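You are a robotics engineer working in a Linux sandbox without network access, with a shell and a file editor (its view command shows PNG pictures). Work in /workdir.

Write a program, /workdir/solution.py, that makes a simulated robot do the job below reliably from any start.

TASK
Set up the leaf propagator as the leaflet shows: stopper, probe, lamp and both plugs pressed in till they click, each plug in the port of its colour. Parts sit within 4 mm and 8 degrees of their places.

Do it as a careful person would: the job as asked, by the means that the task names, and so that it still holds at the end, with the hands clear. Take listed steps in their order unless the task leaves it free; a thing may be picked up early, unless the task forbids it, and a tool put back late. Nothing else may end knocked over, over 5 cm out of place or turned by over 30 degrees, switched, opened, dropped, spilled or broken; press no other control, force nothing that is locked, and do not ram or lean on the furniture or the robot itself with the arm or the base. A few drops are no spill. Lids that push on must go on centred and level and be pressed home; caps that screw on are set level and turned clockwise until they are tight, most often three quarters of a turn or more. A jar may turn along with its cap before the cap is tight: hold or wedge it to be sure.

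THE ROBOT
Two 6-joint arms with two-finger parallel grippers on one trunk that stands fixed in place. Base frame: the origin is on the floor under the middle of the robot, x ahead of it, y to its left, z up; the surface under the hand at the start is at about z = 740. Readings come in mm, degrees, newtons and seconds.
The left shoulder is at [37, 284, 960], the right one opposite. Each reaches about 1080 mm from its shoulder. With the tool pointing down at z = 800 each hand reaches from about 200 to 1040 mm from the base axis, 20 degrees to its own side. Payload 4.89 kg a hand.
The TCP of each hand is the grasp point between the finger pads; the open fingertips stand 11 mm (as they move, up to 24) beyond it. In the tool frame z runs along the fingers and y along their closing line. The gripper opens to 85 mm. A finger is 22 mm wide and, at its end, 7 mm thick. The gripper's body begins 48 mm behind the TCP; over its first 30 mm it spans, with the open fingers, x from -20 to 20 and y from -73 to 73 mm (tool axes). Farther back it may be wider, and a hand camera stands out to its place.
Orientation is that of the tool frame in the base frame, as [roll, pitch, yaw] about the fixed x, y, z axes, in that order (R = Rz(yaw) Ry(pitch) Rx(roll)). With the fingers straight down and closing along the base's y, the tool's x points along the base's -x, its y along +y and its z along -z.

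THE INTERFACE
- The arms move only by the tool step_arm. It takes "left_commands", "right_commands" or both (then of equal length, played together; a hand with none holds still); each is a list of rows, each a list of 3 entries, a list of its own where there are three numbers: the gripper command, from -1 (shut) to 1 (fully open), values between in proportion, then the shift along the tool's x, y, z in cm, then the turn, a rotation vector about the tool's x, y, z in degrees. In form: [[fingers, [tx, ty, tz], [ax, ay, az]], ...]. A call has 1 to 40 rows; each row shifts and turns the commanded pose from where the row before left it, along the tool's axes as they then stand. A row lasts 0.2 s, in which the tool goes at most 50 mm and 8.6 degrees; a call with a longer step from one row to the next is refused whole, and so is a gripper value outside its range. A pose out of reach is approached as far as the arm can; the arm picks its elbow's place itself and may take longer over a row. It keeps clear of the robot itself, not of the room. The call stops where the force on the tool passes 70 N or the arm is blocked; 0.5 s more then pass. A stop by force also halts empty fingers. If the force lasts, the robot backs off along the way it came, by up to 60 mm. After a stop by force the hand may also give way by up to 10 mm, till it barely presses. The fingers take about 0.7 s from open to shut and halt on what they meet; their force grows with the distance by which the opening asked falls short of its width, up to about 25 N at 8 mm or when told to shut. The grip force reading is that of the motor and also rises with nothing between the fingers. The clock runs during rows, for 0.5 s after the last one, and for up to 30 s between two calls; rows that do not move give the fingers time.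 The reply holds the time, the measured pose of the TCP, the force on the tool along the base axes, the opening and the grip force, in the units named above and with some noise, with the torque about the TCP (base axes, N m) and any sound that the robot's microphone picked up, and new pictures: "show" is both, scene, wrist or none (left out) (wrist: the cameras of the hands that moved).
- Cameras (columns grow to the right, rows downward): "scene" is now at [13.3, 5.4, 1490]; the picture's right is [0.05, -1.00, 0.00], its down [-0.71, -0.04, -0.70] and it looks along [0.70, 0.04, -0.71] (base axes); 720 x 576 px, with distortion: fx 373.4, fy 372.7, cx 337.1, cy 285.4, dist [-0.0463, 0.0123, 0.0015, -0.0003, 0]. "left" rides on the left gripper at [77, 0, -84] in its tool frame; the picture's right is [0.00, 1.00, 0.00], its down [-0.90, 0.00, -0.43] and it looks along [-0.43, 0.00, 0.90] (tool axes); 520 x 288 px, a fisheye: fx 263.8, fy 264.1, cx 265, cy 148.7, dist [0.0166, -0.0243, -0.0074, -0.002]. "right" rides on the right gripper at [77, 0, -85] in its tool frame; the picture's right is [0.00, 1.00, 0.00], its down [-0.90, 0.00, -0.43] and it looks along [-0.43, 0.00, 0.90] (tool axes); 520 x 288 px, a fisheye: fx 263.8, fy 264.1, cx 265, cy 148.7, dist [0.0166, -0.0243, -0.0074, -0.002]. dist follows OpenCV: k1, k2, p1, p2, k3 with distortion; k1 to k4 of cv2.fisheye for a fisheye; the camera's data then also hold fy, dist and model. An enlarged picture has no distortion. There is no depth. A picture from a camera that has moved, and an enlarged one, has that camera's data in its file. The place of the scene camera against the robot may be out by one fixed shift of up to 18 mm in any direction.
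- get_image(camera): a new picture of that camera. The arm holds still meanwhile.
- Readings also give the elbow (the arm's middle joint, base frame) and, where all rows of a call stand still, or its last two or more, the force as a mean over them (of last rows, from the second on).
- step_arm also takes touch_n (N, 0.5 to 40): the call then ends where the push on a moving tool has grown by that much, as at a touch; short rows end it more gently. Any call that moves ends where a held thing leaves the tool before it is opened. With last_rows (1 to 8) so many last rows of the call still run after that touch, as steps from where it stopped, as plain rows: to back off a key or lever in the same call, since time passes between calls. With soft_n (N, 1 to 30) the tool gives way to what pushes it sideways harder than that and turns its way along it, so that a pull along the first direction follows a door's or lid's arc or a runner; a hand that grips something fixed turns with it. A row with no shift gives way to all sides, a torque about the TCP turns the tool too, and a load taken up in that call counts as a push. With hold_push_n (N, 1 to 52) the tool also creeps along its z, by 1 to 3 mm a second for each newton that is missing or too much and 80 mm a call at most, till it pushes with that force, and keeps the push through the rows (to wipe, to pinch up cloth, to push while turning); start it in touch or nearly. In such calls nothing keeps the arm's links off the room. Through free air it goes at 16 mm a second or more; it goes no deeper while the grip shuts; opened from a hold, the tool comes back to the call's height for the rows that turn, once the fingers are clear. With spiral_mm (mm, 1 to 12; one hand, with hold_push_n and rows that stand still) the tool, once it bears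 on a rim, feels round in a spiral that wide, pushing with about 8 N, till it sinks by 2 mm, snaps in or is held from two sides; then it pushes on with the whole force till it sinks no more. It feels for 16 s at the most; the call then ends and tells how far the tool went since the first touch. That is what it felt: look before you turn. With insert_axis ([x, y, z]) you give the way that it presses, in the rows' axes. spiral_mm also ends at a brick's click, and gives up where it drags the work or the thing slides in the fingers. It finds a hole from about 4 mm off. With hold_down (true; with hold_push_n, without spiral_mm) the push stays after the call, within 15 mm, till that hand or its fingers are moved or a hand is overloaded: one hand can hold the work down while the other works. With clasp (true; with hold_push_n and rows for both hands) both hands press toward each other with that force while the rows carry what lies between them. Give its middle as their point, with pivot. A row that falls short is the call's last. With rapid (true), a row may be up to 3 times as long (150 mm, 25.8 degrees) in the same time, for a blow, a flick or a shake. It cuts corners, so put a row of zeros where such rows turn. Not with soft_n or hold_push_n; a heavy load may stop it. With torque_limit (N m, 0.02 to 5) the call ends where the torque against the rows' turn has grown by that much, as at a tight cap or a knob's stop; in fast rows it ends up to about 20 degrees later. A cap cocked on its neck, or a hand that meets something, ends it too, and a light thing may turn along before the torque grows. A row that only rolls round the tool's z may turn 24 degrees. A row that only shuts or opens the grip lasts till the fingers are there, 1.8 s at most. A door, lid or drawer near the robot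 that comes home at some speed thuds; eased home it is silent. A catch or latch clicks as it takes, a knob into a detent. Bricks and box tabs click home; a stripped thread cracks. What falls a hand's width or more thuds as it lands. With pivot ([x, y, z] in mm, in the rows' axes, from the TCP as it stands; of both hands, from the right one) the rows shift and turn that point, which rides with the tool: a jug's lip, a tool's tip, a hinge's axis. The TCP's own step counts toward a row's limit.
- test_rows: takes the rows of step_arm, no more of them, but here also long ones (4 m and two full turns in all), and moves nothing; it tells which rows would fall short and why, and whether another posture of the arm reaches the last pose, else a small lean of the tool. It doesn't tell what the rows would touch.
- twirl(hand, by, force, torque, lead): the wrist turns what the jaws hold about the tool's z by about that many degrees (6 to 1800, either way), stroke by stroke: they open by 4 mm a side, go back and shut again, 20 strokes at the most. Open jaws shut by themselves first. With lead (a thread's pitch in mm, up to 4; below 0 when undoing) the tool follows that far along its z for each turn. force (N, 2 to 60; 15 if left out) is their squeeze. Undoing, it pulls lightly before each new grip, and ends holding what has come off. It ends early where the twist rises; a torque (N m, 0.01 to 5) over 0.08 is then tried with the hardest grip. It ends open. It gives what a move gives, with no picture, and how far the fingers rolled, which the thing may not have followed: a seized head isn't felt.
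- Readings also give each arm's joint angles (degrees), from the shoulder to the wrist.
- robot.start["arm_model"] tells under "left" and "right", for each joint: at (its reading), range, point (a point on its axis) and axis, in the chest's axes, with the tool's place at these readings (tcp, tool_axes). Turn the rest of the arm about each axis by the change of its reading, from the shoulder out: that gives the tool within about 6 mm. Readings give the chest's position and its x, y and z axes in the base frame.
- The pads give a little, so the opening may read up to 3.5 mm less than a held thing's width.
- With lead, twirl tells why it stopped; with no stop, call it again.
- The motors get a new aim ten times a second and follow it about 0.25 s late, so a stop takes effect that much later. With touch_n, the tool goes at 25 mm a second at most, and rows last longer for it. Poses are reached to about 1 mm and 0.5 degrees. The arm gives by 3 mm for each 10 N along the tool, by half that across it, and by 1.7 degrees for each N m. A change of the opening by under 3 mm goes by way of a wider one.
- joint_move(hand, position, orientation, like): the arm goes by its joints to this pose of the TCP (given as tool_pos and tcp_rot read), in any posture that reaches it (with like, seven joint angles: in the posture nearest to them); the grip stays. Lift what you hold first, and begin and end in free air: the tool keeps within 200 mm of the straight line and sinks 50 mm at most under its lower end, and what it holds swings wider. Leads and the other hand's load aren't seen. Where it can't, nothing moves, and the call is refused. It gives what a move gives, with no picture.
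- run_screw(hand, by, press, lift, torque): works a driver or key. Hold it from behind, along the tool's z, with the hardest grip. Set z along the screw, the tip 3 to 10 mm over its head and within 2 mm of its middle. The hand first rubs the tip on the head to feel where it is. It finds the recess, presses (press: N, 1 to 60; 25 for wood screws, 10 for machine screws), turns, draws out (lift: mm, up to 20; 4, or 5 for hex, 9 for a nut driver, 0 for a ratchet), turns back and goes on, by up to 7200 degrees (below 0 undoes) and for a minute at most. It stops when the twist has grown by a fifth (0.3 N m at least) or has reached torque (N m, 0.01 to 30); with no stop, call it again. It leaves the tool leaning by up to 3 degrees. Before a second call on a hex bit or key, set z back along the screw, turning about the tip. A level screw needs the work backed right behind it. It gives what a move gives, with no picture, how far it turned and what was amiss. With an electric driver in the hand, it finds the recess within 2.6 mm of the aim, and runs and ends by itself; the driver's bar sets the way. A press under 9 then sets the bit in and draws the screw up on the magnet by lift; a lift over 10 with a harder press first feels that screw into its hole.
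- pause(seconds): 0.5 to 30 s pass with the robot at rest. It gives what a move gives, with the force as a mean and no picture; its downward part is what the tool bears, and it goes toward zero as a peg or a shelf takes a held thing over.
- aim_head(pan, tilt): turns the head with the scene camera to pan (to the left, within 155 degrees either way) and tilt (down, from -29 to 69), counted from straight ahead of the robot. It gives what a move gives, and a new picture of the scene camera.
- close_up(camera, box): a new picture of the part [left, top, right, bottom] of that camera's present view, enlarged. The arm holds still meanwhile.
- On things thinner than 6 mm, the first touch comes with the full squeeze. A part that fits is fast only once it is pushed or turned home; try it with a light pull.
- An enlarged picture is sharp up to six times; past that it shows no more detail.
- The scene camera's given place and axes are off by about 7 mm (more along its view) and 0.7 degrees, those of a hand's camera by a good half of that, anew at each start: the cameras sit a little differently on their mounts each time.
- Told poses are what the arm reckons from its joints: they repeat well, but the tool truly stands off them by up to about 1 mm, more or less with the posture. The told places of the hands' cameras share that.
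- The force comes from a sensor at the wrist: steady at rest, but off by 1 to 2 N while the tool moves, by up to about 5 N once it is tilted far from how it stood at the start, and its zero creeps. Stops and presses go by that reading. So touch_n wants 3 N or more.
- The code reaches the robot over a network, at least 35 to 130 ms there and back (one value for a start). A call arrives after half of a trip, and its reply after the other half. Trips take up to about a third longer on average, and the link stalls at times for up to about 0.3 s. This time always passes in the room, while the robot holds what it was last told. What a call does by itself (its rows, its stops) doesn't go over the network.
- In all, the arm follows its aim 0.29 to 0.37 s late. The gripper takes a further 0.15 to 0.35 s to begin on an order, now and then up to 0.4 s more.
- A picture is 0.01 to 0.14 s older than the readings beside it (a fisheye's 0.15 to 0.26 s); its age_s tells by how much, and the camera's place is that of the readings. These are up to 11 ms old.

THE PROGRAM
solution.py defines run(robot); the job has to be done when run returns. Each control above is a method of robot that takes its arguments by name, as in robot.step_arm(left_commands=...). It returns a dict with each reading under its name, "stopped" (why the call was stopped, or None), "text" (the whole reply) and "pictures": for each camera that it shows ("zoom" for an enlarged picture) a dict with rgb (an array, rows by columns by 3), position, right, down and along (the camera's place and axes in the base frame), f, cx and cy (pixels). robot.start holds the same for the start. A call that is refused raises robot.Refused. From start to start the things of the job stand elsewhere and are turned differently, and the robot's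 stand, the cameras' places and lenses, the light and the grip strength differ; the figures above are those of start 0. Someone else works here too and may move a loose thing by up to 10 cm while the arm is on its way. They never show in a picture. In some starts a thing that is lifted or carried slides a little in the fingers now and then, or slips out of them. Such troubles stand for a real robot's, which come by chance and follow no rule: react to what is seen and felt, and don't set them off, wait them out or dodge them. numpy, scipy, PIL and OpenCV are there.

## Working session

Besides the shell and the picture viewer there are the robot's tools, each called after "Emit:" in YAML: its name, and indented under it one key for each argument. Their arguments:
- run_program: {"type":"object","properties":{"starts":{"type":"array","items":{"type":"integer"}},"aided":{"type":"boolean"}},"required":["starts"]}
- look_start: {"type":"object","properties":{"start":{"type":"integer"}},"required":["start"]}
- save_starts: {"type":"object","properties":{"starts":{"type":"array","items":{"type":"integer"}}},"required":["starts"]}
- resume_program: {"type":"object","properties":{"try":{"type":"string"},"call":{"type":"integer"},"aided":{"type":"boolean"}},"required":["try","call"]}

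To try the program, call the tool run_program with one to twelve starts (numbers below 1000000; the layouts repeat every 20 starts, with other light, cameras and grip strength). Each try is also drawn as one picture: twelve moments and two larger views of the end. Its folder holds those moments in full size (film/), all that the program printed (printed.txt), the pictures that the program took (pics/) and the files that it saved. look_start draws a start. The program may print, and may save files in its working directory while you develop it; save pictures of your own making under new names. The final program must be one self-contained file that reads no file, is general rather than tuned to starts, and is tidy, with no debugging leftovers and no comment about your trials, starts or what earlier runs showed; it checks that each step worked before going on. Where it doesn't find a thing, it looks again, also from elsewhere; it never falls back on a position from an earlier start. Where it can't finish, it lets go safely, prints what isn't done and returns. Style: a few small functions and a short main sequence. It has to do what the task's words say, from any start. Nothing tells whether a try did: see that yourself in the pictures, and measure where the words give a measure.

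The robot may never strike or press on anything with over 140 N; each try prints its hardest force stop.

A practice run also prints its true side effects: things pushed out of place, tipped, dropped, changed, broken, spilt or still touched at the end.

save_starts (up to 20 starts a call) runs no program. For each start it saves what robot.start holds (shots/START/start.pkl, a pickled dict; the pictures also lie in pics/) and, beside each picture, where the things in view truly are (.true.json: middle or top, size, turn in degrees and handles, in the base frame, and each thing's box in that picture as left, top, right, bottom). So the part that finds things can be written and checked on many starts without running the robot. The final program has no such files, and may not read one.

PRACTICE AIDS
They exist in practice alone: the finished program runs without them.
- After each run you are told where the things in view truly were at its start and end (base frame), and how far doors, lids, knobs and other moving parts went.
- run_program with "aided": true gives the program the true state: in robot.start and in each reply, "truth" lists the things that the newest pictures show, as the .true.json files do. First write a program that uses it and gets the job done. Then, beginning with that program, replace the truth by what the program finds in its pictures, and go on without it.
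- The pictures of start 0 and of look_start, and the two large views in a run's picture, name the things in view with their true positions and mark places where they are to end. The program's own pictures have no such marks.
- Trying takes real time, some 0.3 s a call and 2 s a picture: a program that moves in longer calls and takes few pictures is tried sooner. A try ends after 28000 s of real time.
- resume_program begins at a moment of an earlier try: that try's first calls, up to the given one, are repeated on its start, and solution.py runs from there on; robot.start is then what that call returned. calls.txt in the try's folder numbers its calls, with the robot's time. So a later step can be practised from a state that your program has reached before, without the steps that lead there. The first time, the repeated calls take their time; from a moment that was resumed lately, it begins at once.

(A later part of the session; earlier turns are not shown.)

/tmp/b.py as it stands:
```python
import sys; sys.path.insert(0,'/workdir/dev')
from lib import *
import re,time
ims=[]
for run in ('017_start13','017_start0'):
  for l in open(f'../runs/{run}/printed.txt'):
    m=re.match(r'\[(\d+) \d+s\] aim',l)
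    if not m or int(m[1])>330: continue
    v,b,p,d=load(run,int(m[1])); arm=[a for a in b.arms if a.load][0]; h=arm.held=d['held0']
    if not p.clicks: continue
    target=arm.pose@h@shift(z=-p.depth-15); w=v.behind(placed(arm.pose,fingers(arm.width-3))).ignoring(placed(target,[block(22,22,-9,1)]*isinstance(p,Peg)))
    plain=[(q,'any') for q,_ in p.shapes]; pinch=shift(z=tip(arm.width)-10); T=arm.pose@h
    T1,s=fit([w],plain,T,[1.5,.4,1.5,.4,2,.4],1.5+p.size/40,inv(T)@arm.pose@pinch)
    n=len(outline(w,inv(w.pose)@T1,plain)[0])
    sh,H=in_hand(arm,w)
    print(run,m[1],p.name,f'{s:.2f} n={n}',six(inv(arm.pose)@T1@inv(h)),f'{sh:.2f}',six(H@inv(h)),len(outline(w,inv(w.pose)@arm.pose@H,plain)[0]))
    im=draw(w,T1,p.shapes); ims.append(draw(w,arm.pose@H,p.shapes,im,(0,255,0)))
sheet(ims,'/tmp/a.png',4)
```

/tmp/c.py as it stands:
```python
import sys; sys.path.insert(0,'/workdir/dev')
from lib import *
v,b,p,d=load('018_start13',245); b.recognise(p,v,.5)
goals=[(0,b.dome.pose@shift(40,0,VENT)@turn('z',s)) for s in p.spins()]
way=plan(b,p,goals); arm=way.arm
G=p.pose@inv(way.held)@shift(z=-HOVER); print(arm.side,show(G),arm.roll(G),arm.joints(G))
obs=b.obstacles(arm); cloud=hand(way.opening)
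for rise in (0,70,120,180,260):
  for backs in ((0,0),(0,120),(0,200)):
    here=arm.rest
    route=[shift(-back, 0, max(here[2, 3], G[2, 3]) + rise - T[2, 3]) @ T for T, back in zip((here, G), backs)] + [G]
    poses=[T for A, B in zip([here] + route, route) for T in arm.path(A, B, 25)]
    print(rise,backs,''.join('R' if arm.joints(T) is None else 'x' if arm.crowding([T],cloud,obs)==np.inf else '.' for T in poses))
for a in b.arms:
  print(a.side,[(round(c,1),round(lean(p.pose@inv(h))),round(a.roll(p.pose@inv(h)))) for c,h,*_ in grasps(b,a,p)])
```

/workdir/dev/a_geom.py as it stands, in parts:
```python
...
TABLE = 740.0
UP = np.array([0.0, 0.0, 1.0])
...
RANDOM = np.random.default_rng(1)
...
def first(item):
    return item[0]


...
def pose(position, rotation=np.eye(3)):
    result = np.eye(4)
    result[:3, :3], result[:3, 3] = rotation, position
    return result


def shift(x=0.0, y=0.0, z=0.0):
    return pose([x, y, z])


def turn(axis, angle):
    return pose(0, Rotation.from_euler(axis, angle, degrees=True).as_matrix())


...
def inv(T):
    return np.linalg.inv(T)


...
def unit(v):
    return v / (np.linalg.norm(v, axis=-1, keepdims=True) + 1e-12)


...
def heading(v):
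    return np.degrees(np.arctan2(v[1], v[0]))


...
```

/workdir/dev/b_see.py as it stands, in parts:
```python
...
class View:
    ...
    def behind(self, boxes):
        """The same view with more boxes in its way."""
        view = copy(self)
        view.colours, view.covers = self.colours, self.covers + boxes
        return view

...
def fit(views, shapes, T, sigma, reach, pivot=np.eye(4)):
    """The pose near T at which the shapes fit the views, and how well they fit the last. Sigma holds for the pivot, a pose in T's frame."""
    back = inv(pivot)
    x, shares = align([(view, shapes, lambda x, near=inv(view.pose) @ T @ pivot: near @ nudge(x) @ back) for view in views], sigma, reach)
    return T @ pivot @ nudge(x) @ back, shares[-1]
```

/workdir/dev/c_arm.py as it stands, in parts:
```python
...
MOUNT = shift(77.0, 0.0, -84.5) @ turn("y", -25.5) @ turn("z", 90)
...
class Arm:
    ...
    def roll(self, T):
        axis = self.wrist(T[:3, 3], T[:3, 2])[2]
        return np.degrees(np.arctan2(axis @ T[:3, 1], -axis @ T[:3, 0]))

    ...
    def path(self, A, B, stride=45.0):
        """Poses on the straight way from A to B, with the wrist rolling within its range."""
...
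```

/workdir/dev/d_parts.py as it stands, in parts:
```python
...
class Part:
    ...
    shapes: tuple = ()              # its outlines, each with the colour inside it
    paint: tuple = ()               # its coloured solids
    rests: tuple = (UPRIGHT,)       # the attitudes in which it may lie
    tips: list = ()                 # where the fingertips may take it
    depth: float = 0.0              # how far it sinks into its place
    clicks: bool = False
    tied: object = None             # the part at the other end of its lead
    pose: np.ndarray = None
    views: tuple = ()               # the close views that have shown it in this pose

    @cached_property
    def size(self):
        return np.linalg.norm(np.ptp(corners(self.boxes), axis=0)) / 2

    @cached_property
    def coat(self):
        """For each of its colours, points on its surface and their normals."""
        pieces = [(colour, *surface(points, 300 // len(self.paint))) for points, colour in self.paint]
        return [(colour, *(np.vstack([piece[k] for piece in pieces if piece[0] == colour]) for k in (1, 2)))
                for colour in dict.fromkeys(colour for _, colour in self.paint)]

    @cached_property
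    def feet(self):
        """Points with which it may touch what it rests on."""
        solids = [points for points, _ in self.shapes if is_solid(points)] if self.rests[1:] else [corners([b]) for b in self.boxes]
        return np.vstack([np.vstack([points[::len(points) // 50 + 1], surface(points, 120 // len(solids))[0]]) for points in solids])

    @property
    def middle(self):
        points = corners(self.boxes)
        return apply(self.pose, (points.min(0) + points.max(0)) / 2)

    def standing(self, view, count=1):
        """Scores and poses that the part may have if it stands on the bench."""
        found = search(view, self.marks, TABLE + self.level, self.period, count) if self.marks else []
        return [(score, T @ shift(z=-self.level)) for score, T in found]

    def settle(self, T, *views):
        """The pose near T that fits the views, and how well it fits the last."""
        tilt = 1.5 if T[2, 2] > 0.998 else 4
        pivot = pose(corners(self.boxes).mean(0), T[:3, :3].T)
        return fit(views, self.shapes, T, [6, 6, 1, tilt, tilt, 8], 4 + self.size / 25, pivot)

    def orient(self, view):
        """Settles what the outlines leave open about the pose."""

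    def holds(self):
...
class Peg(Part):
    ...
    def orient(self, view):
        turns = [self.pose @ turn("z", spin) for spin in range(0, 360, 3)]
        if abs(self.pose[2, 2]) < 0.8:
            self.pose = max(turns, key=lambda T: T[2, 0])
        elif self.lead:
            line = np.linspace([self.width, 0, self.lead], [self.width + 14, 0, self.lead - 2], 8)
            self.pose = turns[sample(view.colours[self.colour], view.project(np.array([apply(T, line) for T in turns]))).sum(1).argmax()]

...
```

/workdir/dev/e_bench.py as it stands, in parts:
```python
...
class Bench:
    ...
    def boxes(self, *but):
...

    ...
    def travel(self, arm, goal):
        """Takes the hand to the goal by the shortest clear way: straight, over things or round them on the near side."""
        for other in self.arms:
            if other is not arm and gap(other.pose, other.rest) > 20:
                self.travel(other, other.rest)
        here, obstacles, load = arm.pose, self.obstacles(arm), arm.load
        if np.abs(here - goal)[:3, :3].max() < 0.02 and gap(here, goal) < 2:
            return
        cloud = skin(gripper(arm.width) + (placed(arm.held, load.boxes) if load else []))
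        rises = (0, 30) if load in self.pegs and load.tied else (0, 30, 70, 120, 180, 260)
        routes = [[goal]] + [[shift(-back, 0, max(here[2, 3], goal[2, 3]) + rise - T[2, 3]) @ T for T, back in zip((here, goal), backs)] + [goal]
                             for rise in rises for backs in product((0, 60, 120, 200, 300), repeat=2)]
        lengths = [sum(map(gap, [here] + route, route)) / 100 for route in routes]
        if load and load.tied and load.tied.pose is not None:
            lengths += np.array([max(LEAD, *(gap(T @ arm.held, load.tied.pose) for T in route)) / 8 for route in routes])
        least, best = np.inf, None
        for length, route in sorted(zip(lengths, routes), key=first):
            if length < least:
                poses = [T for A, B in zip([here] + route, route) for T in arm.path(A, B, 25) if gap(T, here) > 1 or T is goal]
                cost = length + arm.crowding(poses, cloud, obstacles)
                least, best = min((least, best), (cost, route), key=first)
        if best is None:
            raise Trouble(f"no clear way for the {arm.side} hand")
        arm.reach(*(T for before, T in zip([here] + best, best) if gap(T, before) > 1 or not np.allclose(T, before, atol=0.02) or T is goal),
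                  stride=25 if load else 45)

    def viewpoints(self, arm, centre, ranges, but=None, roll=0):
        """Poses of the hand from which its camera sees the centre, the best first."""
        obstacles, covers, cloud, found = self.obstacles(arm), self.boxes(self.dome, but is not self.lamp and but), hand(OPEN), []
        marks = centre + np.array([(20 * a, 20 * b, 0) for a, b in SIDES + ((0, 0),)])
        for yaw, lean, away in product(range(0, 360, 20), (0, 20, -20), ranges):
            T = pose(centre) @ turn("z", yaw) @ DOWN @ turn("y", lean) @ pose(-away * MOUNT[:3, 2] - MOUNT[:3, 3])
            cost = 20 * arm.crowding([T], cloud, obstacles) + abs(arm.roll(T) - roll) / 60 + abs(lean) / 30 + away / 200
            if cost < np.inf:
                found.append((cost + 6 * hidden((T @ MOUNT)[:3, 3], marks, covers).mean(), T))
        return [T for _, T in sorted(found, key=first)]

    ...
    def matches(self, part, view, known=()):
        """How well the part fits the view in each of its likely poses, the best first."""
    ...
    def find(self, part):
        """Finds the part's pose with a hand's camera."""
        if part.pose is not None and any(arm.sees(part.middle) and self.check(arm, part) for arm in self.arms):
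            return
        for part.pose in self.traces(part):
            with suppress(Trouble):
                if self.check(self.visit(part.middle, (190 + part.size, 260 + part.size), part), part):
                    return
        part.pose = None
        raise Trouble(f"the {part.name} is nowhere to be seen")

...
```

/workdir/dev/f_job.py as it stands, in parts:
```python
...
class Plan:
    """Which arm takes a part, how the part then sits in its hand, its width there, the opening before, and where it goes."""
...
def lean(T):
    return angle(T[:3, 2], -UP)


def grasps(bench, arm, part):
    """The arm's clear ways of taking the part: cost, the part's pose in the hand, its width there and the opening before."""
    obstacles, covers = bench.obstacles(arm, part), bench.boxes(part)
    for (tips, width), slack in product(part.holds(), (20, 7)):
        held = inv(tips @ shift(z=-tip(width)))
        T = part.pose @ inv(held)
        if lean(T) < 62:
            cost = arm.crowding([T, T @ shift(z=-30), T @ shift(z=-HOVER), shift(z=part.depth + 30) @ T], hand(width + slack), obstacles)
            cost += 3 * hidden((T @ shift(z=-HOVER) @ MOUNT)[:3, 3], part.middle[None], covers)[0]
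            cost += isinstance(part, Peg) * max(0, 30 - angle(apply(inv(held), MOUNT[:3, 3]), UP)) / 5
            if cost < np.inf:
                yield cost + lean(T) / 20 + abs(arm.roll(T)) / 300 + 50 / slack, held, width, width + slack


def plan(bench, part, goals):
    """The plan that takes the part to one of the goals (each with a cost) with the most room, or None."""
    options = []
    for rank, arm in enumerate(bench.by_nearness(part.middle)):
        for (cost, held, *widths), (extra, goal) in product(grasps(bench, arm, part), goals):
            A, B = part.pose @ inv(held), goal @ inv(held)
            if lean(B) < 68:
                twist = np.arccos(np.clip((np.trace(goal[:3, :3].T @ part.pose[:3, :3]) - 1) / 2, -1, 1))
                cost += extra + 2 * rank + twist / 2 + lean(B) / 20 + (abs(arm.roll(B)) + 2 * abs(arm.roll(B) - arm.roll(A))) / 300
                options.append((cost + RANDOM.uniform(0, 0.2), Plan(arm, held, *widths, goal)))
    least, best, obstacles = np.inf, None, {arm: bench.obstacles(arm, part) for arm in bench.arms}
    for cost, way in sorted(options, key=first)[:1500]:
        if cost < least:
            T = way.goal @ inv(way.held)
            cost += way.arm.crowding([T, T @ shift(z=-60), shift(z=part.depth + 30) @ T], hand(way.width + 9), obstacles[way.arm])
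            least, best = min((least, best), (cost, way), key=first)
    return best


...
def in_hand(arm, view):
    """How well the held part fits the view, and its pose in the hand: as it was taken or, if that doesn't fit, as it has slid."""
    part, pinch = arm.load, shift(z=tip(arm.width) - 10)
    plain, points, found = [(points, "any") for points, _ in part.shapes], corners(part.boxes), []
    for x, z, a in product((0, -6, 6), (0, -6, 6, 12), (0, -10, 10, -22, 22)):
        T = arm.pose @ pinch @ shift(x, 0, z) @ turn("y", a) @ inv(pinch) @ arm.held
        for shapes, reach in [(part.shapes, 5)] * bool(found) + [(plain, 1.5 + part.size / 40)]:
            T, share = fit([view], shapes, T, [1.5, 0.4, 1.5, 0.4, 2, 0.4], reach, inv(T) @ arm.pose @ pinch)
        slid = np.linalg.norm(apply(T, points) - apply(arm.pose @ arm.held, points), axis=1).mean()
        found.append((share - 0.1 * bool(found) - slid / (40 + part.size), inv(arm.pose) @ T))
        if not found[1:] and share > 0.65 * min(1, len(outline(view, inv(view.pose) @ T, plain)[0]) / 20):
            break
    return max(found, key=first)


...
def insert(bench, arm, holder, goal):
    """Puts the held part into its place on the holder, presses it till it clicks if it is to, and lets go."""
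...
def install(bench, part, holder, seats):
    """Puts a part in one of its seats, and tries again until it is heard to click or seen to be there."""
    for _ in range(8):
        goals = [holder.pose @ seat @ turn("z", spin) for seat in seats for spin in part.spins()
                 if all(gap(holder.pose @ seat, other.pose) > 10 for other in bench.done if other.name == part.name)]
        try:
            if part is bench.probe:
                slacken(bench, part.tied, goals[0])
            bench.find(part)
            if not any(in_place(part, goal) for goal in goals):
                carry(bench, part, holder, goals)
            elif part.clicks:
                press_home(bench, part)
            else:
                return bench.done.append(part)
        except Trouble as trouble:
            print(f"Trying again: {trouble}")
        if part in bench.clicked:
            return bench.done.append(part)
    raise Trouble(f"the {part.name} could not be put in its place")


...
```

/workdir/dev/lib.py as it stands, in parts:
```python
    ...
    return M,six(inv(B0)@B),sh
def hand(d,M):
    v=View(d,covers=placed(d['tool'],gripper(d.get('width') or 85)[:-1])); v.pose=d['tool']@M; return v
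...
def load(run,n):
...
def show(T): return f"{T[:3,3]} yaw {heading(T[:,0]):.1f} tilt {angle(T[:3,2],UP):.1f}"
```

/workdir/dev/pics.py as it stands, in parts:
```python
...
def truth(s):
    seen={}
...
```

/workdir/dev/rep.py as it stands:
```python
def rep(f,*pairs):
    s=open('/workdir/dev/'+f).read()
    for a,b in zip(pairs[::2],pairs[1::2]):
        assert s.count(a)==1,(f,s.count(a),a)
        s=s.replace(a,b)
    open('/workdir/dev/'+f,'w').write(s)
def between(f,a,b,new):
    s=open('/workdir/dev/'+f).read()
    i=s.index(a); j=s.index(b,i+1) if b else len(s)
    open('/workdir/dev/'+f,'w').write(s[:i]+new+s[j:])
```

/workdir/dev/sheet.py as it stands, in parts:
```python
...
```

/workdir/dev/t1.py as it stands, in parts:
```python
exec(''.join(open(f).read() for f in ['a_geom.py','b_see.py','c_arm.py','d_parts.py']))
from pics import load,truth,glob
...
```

```bash
cd /workdir/dev; export OMP_NUM_THREADS=1; cat pics.py; python - <<'E'
import pics
for s in range(20):
    T=pics.truth(s)
    print(s,[(t['name'][:9],t['centre'],t.get('yaw'),t.get('tilt')) for t in T if t['name'] in('blue probe','blue plug','yellow plug','vent stopper') and (t.get('tilt',0)>3 or t['name']=='blue probe')])
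E
sed -i 's/^def hand(d,M)/def hand_view(d,M)/' lib.py; python /tmp/c.py
```

```text
import json,glob,cv2,numpy as np
def load(path):
    d=json.load(open(path[:-4]+'.json')); d={k:(np.array(v) if isinstance(v,list) else v) for k,v in d.items()}
    d['rgb']=cv2.imread(path)[:,:,::-1].copy(); return d
def truth(s):
    seen={}
    for c in ['scene','left','right']:
        for t in json.load(open(f'/workdir/shots/{s%20}/pics/000_{c}.true.json'))['things']: seen[(t['name'],tuple(t['centre']))]=t
    out={}
    for (n,c),t in seen.items(): out.setdefault(n,[]).append(t)
    return out
def plan(z,h,x0,x1,y0,y1,mm=1.):
    X,Y=np.meshgrid(np.arange(x1,x0,-mm),np.arange(y1,y0,-mm),indexing='ij')
    q=np.stack([X,Y,X*0+h],-1)-z['position']; d=q@z['along']; a,b=q@z['right']/d,q@z['down']/d
    if z.get('model')=='radial':
        r=a*a+b*b; k=1+z['dist'][0]*r+z['dist'][1]*r*r; a,b=a*k,b*k
    return cv2.remap(z['rgb'],(a*z['f']+z['cx']).astype('f4'),(b*z['f']+z['cy']).astype('f4'),cv2.INTER_LINEAR)
left [ 537.6  -365.75  826.8 ] yaw -8.1 tilt 139.7 137.27425389306327 [[ 257.57   90.29 1141.75]
 [ 442.82 -206.52  964.97]
 [ 335.09 -273.77  964.97]
 [ 381.99 -348.92 1011.37]
 [ 446.29 -355.87  935.1 ]]
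0 (0, 0) ........................xxxxxxRRxxxxxxxx......
0 (0, 120) .........................xxxRRRRRxxxxx.........
0 (0, 200) .......................RRRRRRRRRRRRRRRRR.........
70 (0, 0) ..........................xxxRRRRRRRRxxxxxxxx......
70 (0, 120) ...........................xxxRRRRRxxxxxxxx........
70 (0, 200) .........................RRRRRRRRRRRRRRRRRRxx.........
120 (0, 0) ............................xRRRRRRRRRRRRxxxxxxxx......
120 (0, 120) .............................xxRRRRRRRxxxxxxxxx........
120 (0, 200) ...........................RRRRRRRRRRRRRRRRRRRxx.........
180 (0, 0) ............................RRRRRRRRRRRRRRRRRRxxxxxxxx......
180 (0, 120) ...............................RRRRRRRRRRRRRxxxxxxxxx........
180 (0, 200) ..............................RRRRRRRRRRRRRRRRRRRRxxxx.........
260 (0, 0) ..........RRRRRRRRRRRRRRRRRRRRRRRRRRRRRRRRRRRRRRRRRRxxxxxxxx......
260 (0, 120) ..........RRRRR..........RRRRRRRRRRRRRRRRRRRRRRRRRRxxxxxxxxx.......
260 (0, 200) ..........RRRR...............RRRRRRRRRRRRRRRRRRRRRRRRRRxxxxx.........
left [(np.float64(14.6), 25, 138), (np.float64(21.1), 25, 138), (np.float64(14.7), 35, 139), (np.float64(21.0), 35, 139), (np.float64(15.8), 45, 142), (np.float64(21.9), 45, 142), (np.float64(18.6), 55, 146), (np.float64(24.6), 55, 146), (np.float64(14.0), 20, -42), (np.float64(20.5), 20, -42), (np.float64(19.5), 40, -40), (np.float64(25.8), 40, -40), (np.float64(14.0), 20, 138), (np.float64(20.5), 20, 138), (np.float64(16.0), 40, 140), (np.float64(22.2), 40, 140), (np.float64(21.0), 55, 146), (np.float64(27.2), 55, 146)]
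right [(np.float64(14.4), 1, -2), (np.float64(21.4), 1, -2), (np.float64(13.7), 20, -2), (np.float64(20.2), 20, -2), (np.float64(14.1), 20, -2), (np.float64(20.6), 20, -2), (np.float64(19.4), 40, -2), (np.float64(25.7), 40, -2)]Traceback (most recent call last):
  File "<stdin>", line 4, in <module>
TypeError: string indices must be integers, not 'str'
```

```bash
cd /workdir/dev; export OMP_NUM_THREADS=1; python - <<'E'
import pics
for s in range(20):
    T=[t for v in pics.truth(s).values() for t in v]
    print(s,[(t['name'][:9],t['centre'],t.get('yaw'),t.get('tilt')) for t in T if t['name'] in('blue probe','blue plug','yellow plug','vent stopper') and (t.get('tilt',0)>3 or t['name']=='blue probe')])
E
```

```text
0 [('blue prob', [739.0, -461.0, 749.0], -19.0, 76)]
1 [('blue prob', [732.0, -554.0, 748.0], -102.0, 90)]
2 [('blue prob', [671.0, -108.0, 749.0], 74.0, 76)]
3 [('blue prob', [776.0, -121.0, 748.0], 7.0, 90), ('blue plug', [832.0, -122.0, 747.0], 8.0, 90)]
4 [('blue prob', [556.0, -115.0, 748.0], -137.0, 78)]
5 [('blue prob', [840.0, -79.0, 749.0], -133.0, 76)]
6 [('blue prob', [789.0, -539.0, 748.0], 129.0, 78)]
7 [('blue prob', [780.0, -27.0, 748.0], -157.0, 78)]
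8 [('blue prob', [654.0, -267.0, 748.0], 132.0, 90)]
9 [('blue prob', [504.0, -128.0, 749.0], -57.0, 75)]
10 [('blue prob', [680.0, -491.0, 748.0], 156.0, 81)]
11 [('blue prob', [665.0, -304.0, 748.0], 123.0, 90)]
12 [('blue prob', [887.0, -277.0, 758.0], -3.0, 90)]
13 [('blue prob', [629.0, -372.0, 748.0], -97.0, 78)]
14 [('blue prob', [772.0, -449.0, 748.0], -149.0, 78)]
15 [('blue prob', [710.0, -280.0, 775.0], -20.0, 3)]
16 [('blue prob', [866.0, -175.0, 748.0], 50.0, 78)]
17 [('blue prob', [641.0, -238.0, 749.0], -174.0, 75)]
18 [('blue prob', [770.0, -315.0, 749.0], -178.0, 75)]
19 [('blue prob', [760.0, -492.0, 748.0], -96.0, 90)]
```

```bash
cd /workdir/dev; export OMP_NUM_THREADS=1; python - <<'E'
from rep import *
rep('d_parts.py','''    def orient(self, view):
        turns = [''','''    def settle(self, T, *views):
        """On the bench a lying peg may see-saw, but the rim of its handle keeps its height."""
        level = TABLE + self.width / 2
        if abs(T[2, 2]) > 0.5 or abs(T[2, 3] - level) > 3.5:
            return super().settle(T, *views)
        return fit(views, self.shapes, shift(z=level - T[2, 3]) @ T, [6, 6, 0.3, 10, 10, 10], 5, pose(0, T[:3, :3].T))

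    def orient(self, view):
        turns = [''')
E
cat > /tmp/d.py <<'E'
import sys; sys.path.insert(0,'/workdir/dev')
from lib import *
import re
for run in ('018_start13','017_start13','017_start0'):
  vs=[]
  for l in open(f'../runs/{run}/printed.txt'):
    m=re.match(r'\[(\d+) \d+s\] (see|confirm) probe',l)
    if not m: continue
    v,b,p,d=load(run,int(m[1])); v=v.behind(b.boxes(p))
    tr=[t for t in d['truth'] if t['name']=='blue probe']
    if not tr or tr[0]['tilt']<50: continue
    if m[2]=='see': vs=[]; T=b.matches(p,v,[p.pose])[0][1]
    vs.append(v); T,sh=p.settle(T,*vs); p.pose=T
    print(run,m[1],m[2],f'{sh:.2f}',show(T),tr[0]['tilt'],p.middle-tr[0]['centre'])
E
python /tmp/d.py
```

```text
018_start13 245 see 0.85 [ 629.78 -376.33  747.99] yaw 104.7 tilt 90.7 90 [ 0.82  0.31 -0.06]
018_start13 250 see 0.91 [ 628.01 -376.31  747.98] yaw -25.2 tilt 78.8 90 [-0.84  0.42  0.96]
018_start13 255 see 0.86 [ 629.04 -376.02  747.99] yaw -31.9 tilt 82.8 90 [0.13 0.69 0.61]
018_start13 260 see 0.78 [ 628.79 -376.32  747.99] yaw -21.4 tilt 81.7 90 [-0.1   0.4   0.71]
018_start13 265 confirm 0.67 [ 628.28 -375.78  748.08] yaw 20.4 tilt 79.3 90 [-0.59  0.87  1.  ]
018_start13 269 confirm 0.53 [ 628.4  -375.76  748.12] yaw 6.0 tilt 80.7 90 [-0.5   0.88  0.93]
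018_start13 274 see 0.81 [ 629.22 -376.01  747.99] yaw 34.2 tilt 87.3 90 [-0.66  1.05  0.22]
018_start13 278 confirm 0.83 [ 629.16 -376.09  747.98] yaw 39.0 tilt 88.1 90 [-0.73  0.97  0.15]
018_start13 282 confirm 0.80 [ 629.05 -376.11  748.05] yaw 70.2 tilt 89.0 90 [-0.83  0.96  0.14]
017_start13 44 see 0.86 [ 634.21 -371.    747.99] yaw 6.5 tilt 78.5 78 [0.34 0.44 0.99]
017_start13 223 see 0.88 [ 634.09 -371.07  747.99] yaw 10.8 tilt 78.1 78 [0.23 0.37 1.02]
017_start13 227 confirm 0.82 [ 634.09 -371.11  747.93] yaw -11.2 tilt 77.9 78 [0.23 0.34 0.97]
017_start13 231 confirm 0.68 [ 633.84 -371.11  748.09] yaw -5.1 tilt 76.6 78 [0.   0.36 1.24]
017_start0 44 see 0.66 [ 740.11 -457.27  748.  ] yaw 66.7 tilt 76.9 76 [ 0.5  -1.1   0.14]
017_start0 208 see 0.82 [ 740.02 -455.98  747.99] yaw 88.7 tilt 78.9 76 [ 0.59  0.13 -0.05]
017_start0 212 confirm 0.84 [ 739.41 -455.87  748.51] yaw 86.6 tilt 75.6 76 [-0.27  0.34  0.76]
017_start0 216 confirm 0.86 [ 739.42 -455.87  748.48] yaw 108.1 tilt 75.8 76 [-0.24  0.33  0.71]
017_start0 225 see 0.78 [ 650.77 -436.53  748.  ] yaw 14.3 tilt 83.0 90 [0.81 0.26 0.61]
017_start0 229 confirm 0.87 [ 650.85 -436.45  747.95] yaw -72.0 tilt 89.2 90 [0.85 0.32 0.02]
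017_start0 233 confirm 0.73 [ 650.85 -436.45  748.16] yaw -76.9 tilt 88.6 90 [0.86 0.32 0.29]
017_start0 248 see 0.80 [751.79 -35.39 832.05] yaw -83.5 tilt 77.2 75 [0.81 0.49 0.16]
017_start0 252 confirm 0.77 [751.21 -35.02 830.81] yaw -76.6 tilt 77.9 75 [ 0.3   0.87 -1.14]
017_start0 256 confirm 0.64 [751.17 -34.45 829.13] yaw -77.7 tilt 76.3 75 [ 0.24  1.41 -2.68]
```

```bash
cd /workdir/dev; export OMP_NUM_THREADS=1; python - <<'E'
from rep import *
between('d_parts.py','    def settle(self, T, *views):\n        """On the bench','    def orient(self, view):\n        turns','''    def settle(self, T, *views):
        """On the bench a peg lies flat or with its pin down; the rim of its handle keeps its height."""
        level = TABLE + self.width / 2
        if abs(T[2, 2]) > 0.5 or abs(T[2, 3] - level) > 3.5:
            return super().settle(T, *views)
        frame = shift(*T[:2, 3], level) @ turn("z", heading(-T[:, 2]))
        return max((fit(views, self.shapes, frame @ rest, [6, 6, 0.3, 0.1, 3, 8], 5, inv(rest)) for rest in self.rests[1:3]), key=lambda item: item[1])

''')
E
python /tmp/d.py
```

```text
018_start13 245 see 0.84 [ 629.78 -376.33  748.  ] yaw 172.7 tilt 90.6 90 [ 0.82  0.3  -0.05]
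018_start13 250 see 0.89 [ 628.   -376.32  747.99] yaw -8.6 tilt 78.5 90 [-0.85  0.41  0.99]
018_start13 255 see 0.86 [ 629.99 -376.04  748.  ] yaw 172.8 tilt 90.7 90 [ 1.03  0.58 -0.06]
018_start13 260 see 0.87 [ 629.93 -376.35  748.  ] yaw 172.9 tilt 90.5 90 [ 0.97  0.28 -0.05]
018_start13 265 confirm 0.63 [ 628.05 -375.73  748.06] yaw -7.7 tilt 77.8 90 [-0.8   0.92  1.12]
018_start13 269 confirm 0.62 [ 628.6  -375.74  748.  ] yaw -7.4 tilt 87.0 90 [-0.35  0.88  0.26]
018_start13 274 see 0.82 [ 629.1  -375.98  747.98] yaw -12.1 tilt 89.2 90 [-0.78  1.07  0.04]
018_start13 278 confirm 0.85 [ 628.85 -376.    747.97] yaw -12.2 tilt 80.8 90 [-0.98  1.05  0.77]
018_start13 282 confirm 0.83 [ 629.05 -376.11  748.04] yaw -12.3 tilt 89.4 90 [-0.83  0.95  0.1 ]
017_start13 44 see 0.86 [ 634.18 -371.    748.  ] yaw 6.6 tilt 78.3 78 [0.32 0.44 1.01]
017_start13 223 see 0.89 [ 634.07 -371.07  748.  ] yaw 6.5 tilt 78.0 78 [0.21 0.37 1.04]
017_start13 227 confirm 0.85 [ 634.11 -371.11  747.93] yaw 6.5 tilt 78.1 78 [0.25 0.33 0.96]
017_start13 231 confirm 0.69 [ 633.87 -371.1   748.09] yaw 6.3 tilt 76.7 78 [0.03 0.37 1.24]
017_start0 44 see 0.84 [ 740.   -456.19  748.04] yaw 83.5 tilt 77.5 76 [ 0.44 -0.04  0.12]
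017_start0 208 see 0.83 [ 740.   -455.99  748.  ] yaw 83.6 tilt 77.5 76 [0.45 0.16 0.08]
017_start0 212 confirm 0.83 [ 739.41 -455.82  748.56] yaw 82.8 tilt 76.0 76 [-0.26  0.38  0.77]
017_start0 216 confirm 0.88 [ 739.41 -455.77  748.57] yaw 82.2 tilt 76.3 76 [-0.23  0.41  0.75]
017_start0 225 see 0.81 [ 650.9  -436.51  748.02] yaw -177.2 tilt 90.1 90 [0.91 0.25 0.01]
017_start0 229 confirm 0.83 [ 650.85 -436.45  747.94] yaw 2.6 tilt 89.2 90 [0.86 0.32 0.02]
017_start0 233 confirm 0.73 [ 650.86 -436.47  747.83] yaw 2.6 tilt 87.7 90 [0.87 0.3  0.02]
017_start0 248 see 0.80 [751.79 -35.38 832.03] yaw -83.6 tilt 77.2 75 [0.8  0.49 0.13]
017_start0 252 confirm 0.77 [751.21 -35.02 830.78] yaw -76.6 tilt 77.9 75 [ 0.29  0.87 -1.17]
017_start0 256 confirm 0.65 [751.17 -34.45 829.13] yaw -77.8 tilt 76.4 75 [ 0.24  1.41 -2.69]
```

```bash
cd /workdir/dev; export OMP_NUM_THREADS=1; python - <<'E'
from rep import *
rep('b_see.py','"""The pose near T at which the shapes fit the views, and how well they fit the last. Sigma holds for the pivot, a pose in T\'s frame."""',
 '"""The pose near T at which the shapes fit the views, and how well they fit. Sigma holds for the pivot, a pose in T\'s frame."""',
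 'back, shares[-1]','back, np.mean(shares)')
rep('d_parts.py','and how well it fits the last."""','and how well it fits."""',
'''    views: tuple = ()               # the close views that have shown it in this pose
''','''    views: tuple = ()               # the close views that have shown it in this pose
    failures: int = 0
''',
'''    def standing(self, view, count=1):''','''    @property
    def lying(self):
        return self.pose is not None and abs(self.pose[2, 2]) < 0.8

    def standing(self, view, count=1):''',
'''        if abs(self.pose[2, 2]) < 0.8:
            self.pose = max''','''        if self.lying:
            self.pose = max''')
rep('e_bench.py','''        rises = (0, 30) if load in self.pegs and load.tied else (0, 30, 70, 120, 180, 260)
        routes = [[goal]] + [[shift(-back, 0, max(here[2, 3], goal[2, 3]) + rise - T[2, 3]) @ T for T, back in zip((here, goal), backs)] + [goal]
                             for rise in rises for backs in product((0, 60, 120, 200, 300), repeat=2)]
''','''        low, high = sorted((here[2, 3], goal[2, 3]))
        levels = [*np.arange(low + 40, high, 60), *(high + rise for rise in (0, 30, 70, 120, 180, 260))]
        routes = [[goal]] + [[shift(-back, 0, level - T[2, 3]) @ T for T, back in zip((here, goal), backs)] + [goal]
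                             for level in levels for backs in product((0, 60, 120, 200, 300), repeat=2)]
''',
'''        """Poses of the hand from which its camera sees the centre, the best first."""''',
'''        """Poses of the hand from which its camera sees the centre, the best first. A lying peg is best seen from the side."""''',
'''            if cost < np.inf:
                found.append((cost + 6''','''            if but in self.pegs and but.lying:
                cost -= 5 * abs((T @ MOUNT)[:3, 2] @ unit(np.cross(but.pose[:3, 2], UP)))
            if cost < np.inf:
                found.append((cost + 6''',
'''        if part.pose is not None and any(arm.sees''','''        if part.pose is not None and not part.lying and any(arm.sees''')
rep('f_job.py','''yield cost + lean(T) / 20 + abs(arm.roll(T)) / 300 + 50 / slack, held''','''yield cost + lean(T) / 20 + abs(arm.roll(T)) / 300 + 50 / slack + RANDOM.uniform(0, part.failures), held''',
'''options.append((cost + RANDOM.uniform(0, 0.2), Plan(''','''options.append((cost, Plan(''',
'''            print(f"Trying again: {trouble}")
''','''            print(f"Trying again: {trouble}")
            part.failures += 1
''',
'''            T, share = fit([view], shapes, T, [1.5, 0.4, 1.5, 0.4, 2, 0.4], reach, inv(T) @ arm.pose @ pinch)''',
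'''            T, share = fit([view], shapes, T, np.array([1.5, 0.4, 1.5, 0.4, 2, 0.4]) / (1 if found else 3), reach, inv(T) @ arm.pose @ pinch)''')
E
python /tmp/b.py; python /tmp/a.py; ./build.sh
```

```text
017_start13 215 stopper 1.00 n=21 [ 0.03 -0.04 -0.01  0.01 -0.49  0.01] 1.00 [-0.1  -0.02 -0.07  0.   -0.09  0.  ] 21
017_start13 237 probe 0.65 n=13 [-0.32 -0.31 -0.07  0.05 -0.06 -0.01] 0.60 [-0.21 -0.09 -0.11  0.01 -0.06 -0.  ] 12
017_start13 259 lamp 1.00 n=68 [-0.57  0.06  0.11  0.04 -0.67 -0.14] 0.99 [-0.36 -0.01 -0.15  0.   -0.55 -0.08] 68
017_start13 280 blue plug 0.55 n=11 [-1.15 -0.05 -0.82 -0.    0.25 -0.01] 0.53 [-0.88 -0.03 -0.64 -0.    0.21 -0.  ] 11
017_start13 302 yellow plug 0.86 n=27 [ 0.08  0.03 -0.53 -0.16 -0.26  0.06] 0.82 [-0.2   0.07 -0.26 -0.04 -0.03  0.01] 29
017_start13 323 yellow plug 0.86 n=28 [ 0.37  0.03 -0.17 -0.18 -0.24  0.06] 0.86 [ 0.12  0.06  0.02 -0.04  0.03  0.01] 29
017_start0 201 stopper 1.00 n=22 [ 0.3   0.07 -0.   -0.03 -0.4   0.01] 1.00 [ 0.09  0.03  0.04 -0.01 -0.03 -0.  ] 22
017_start0 241 probe 0.55 n=12 [ 0.34  0.13  0.23 -0.02  0.1   0.  ] 0.59 [ 0.27  0.06  0.18 -0.01  0.08  0.  ] 12
017_start0 262 probe 0.86 n=58 [ 0.47  0.02 -0.08  0.01  0.76 -0.03] 0.85 [ 0.41  0.    0.19  0.    0.17 -0.01] 56
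62 grid 0.91 0s turn -0.0 err0 [0.5 0.7 0.3] err [0.3 0.7 0.5] tilt 0 | 0.78 0.3 | 0.73 0.3
99 cell 0.82 0s turn 0.1 err0 [0.4 0.3 0.3] err [0.3 0.2 0.2] tilt 1 | 0.69 0.4 | 0.66 0.4
122 cell 0.83 0s turn 0.1 err0 [ 0.4  0.9 -0.2] err [ 0.3  0.9 -0.2] tilt 1 | 0.70 0.9 | 0.66 0.1
145 cell 0.85 0s turn 0.3 err0 [ 0.7  1.  -0.4] err [ 0.5  0.9 -0.5] tilt 1 | 0.71 0.3 | 0.69 1.0
168 cell 0.85 0s turn 0.1 err0 [ 0.9  0.8 -0.6] err [ 1.   0.8 -0.5] tilt 1 | 0.71 0.0 | 0.67 0.9
191 dome 0.95 0s turn 0.3 err0 [-0.6  0.4 -0.7] err [-0.7  0.6 -0.4] tilt 0 | 0.84 0.0 | 0.81 0.1
215 stopper 1.00 0s turn -0.1 err0 [-1.   0.1  0.6] err [-0.9  0.3  0.7] tilt 1 | 0.81 1.0 | 0.81 0.6
237 probe 0.60 0s turn -0.1 err0 [-3.7  4.2 -0.4] err [-3.6  4.  -0.5] tilt 13 | 0.53 5.6 | 0.63 11.2
259 lamp 0.99 0s turn -0.5 err0 [-2.4  1.4  2.4] err [-1.3  1.3  2. ] tilt 0 | 0.75 5.7 | 0.81 1.5
280 blue plug 0.53 0s turn 0.2 err0 [-1.3  1.1 -0.5] err [-0.7  0.3 -0.2] tilt 0 | 0.64 11.1 | 0.70 10.3
302 yellow plug 0.82 0s turn -0.0 err0 [-2.  -0.7  1.5] err [-1.9 -0.6  1.9] tilt 2 | 0.81 3.6 | 0.82 0.7
323 yellow plug 0.86 0s turn 0.0 err0 [-2.  -0.3  1.6] err [-2.1 -0.3  1.5] tilt 2 | 0.81 3.7 | 0.81 0.6
62 grid 0.96 0s turn 0.1 err0 [-0.1  0.2  0.7] err [-0.1  0.2  0.7] tilt 0 | 0.82 0.1 | 0.76 0.0
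85 cell 0.87 0s turn 0.3 err0 [0.7 0.9 0.5] err [0.6 0.9 0.5] tilt 1 | 0.73 0.2 | 0.71 0.4
108 cell 0.88 0s turn 0.3 err0 [1.  0.5 0.9] err [0.7 0.5 0.8] tilt 1 | 0.75 0.4 | 0.70 0.3
131 cell 0.86 0s turn 0.1 err0 [ 1.1 -0.7 -0.1] err [ 1.  -0.6 -0.1] tilt 1 | 0.71 0.4 | 0.68 0.3
154 cell 0.90 0s turn 0.0 err0 [ 1.2  0.6 -0. ] err [ 1.   0.6 -0.1] tilt 1 | 0.74 0.8 | 0.73 0.8
177 dome 0.95 0s turn 0.5 err0 [ 0.5 -0.1  0.2] err [0.6 0.4 0.3] tilt 1 | 0.83 0.5 | 0.81 0.2
201 stopper 1.00 0s turn -0.0 err0 [0.3 0.9 0.6] err [0.3 1.  0.6] tilt 1 | 0.82 2.8 | 0.83 1.6
241 probe 0.59 0s turn 0.1 err0 [-0.8  0.4 -1.6] err [-1.   0.7 -1.5] tilt 3 | 0.59 16.5 | 0.73 10.5
262 probe 0.85 0s turn 0.2 err0 [0.1 1.4 0.9] err [0.1 1.3 0.4] tilt 3 | 0.70 5.3 | 0.70 2.0
[ 650.9  -436.51  748.02] yaw -9.9 tilt 90.0 0.7962962962962963 [ 645.91 -436.75  748.02]
[ 650.86 -436.46  747.95] yaw 2.6 tilt 89.2 0.8066847335140017 [ 645.86 -436.69  748.02]
[ 650.86 -436.47  747.83] yaw 2.6 tilt 87.7 0.7640432098765432 [ 645.87 -436.7   748.02]
1373 ../solution.py
```

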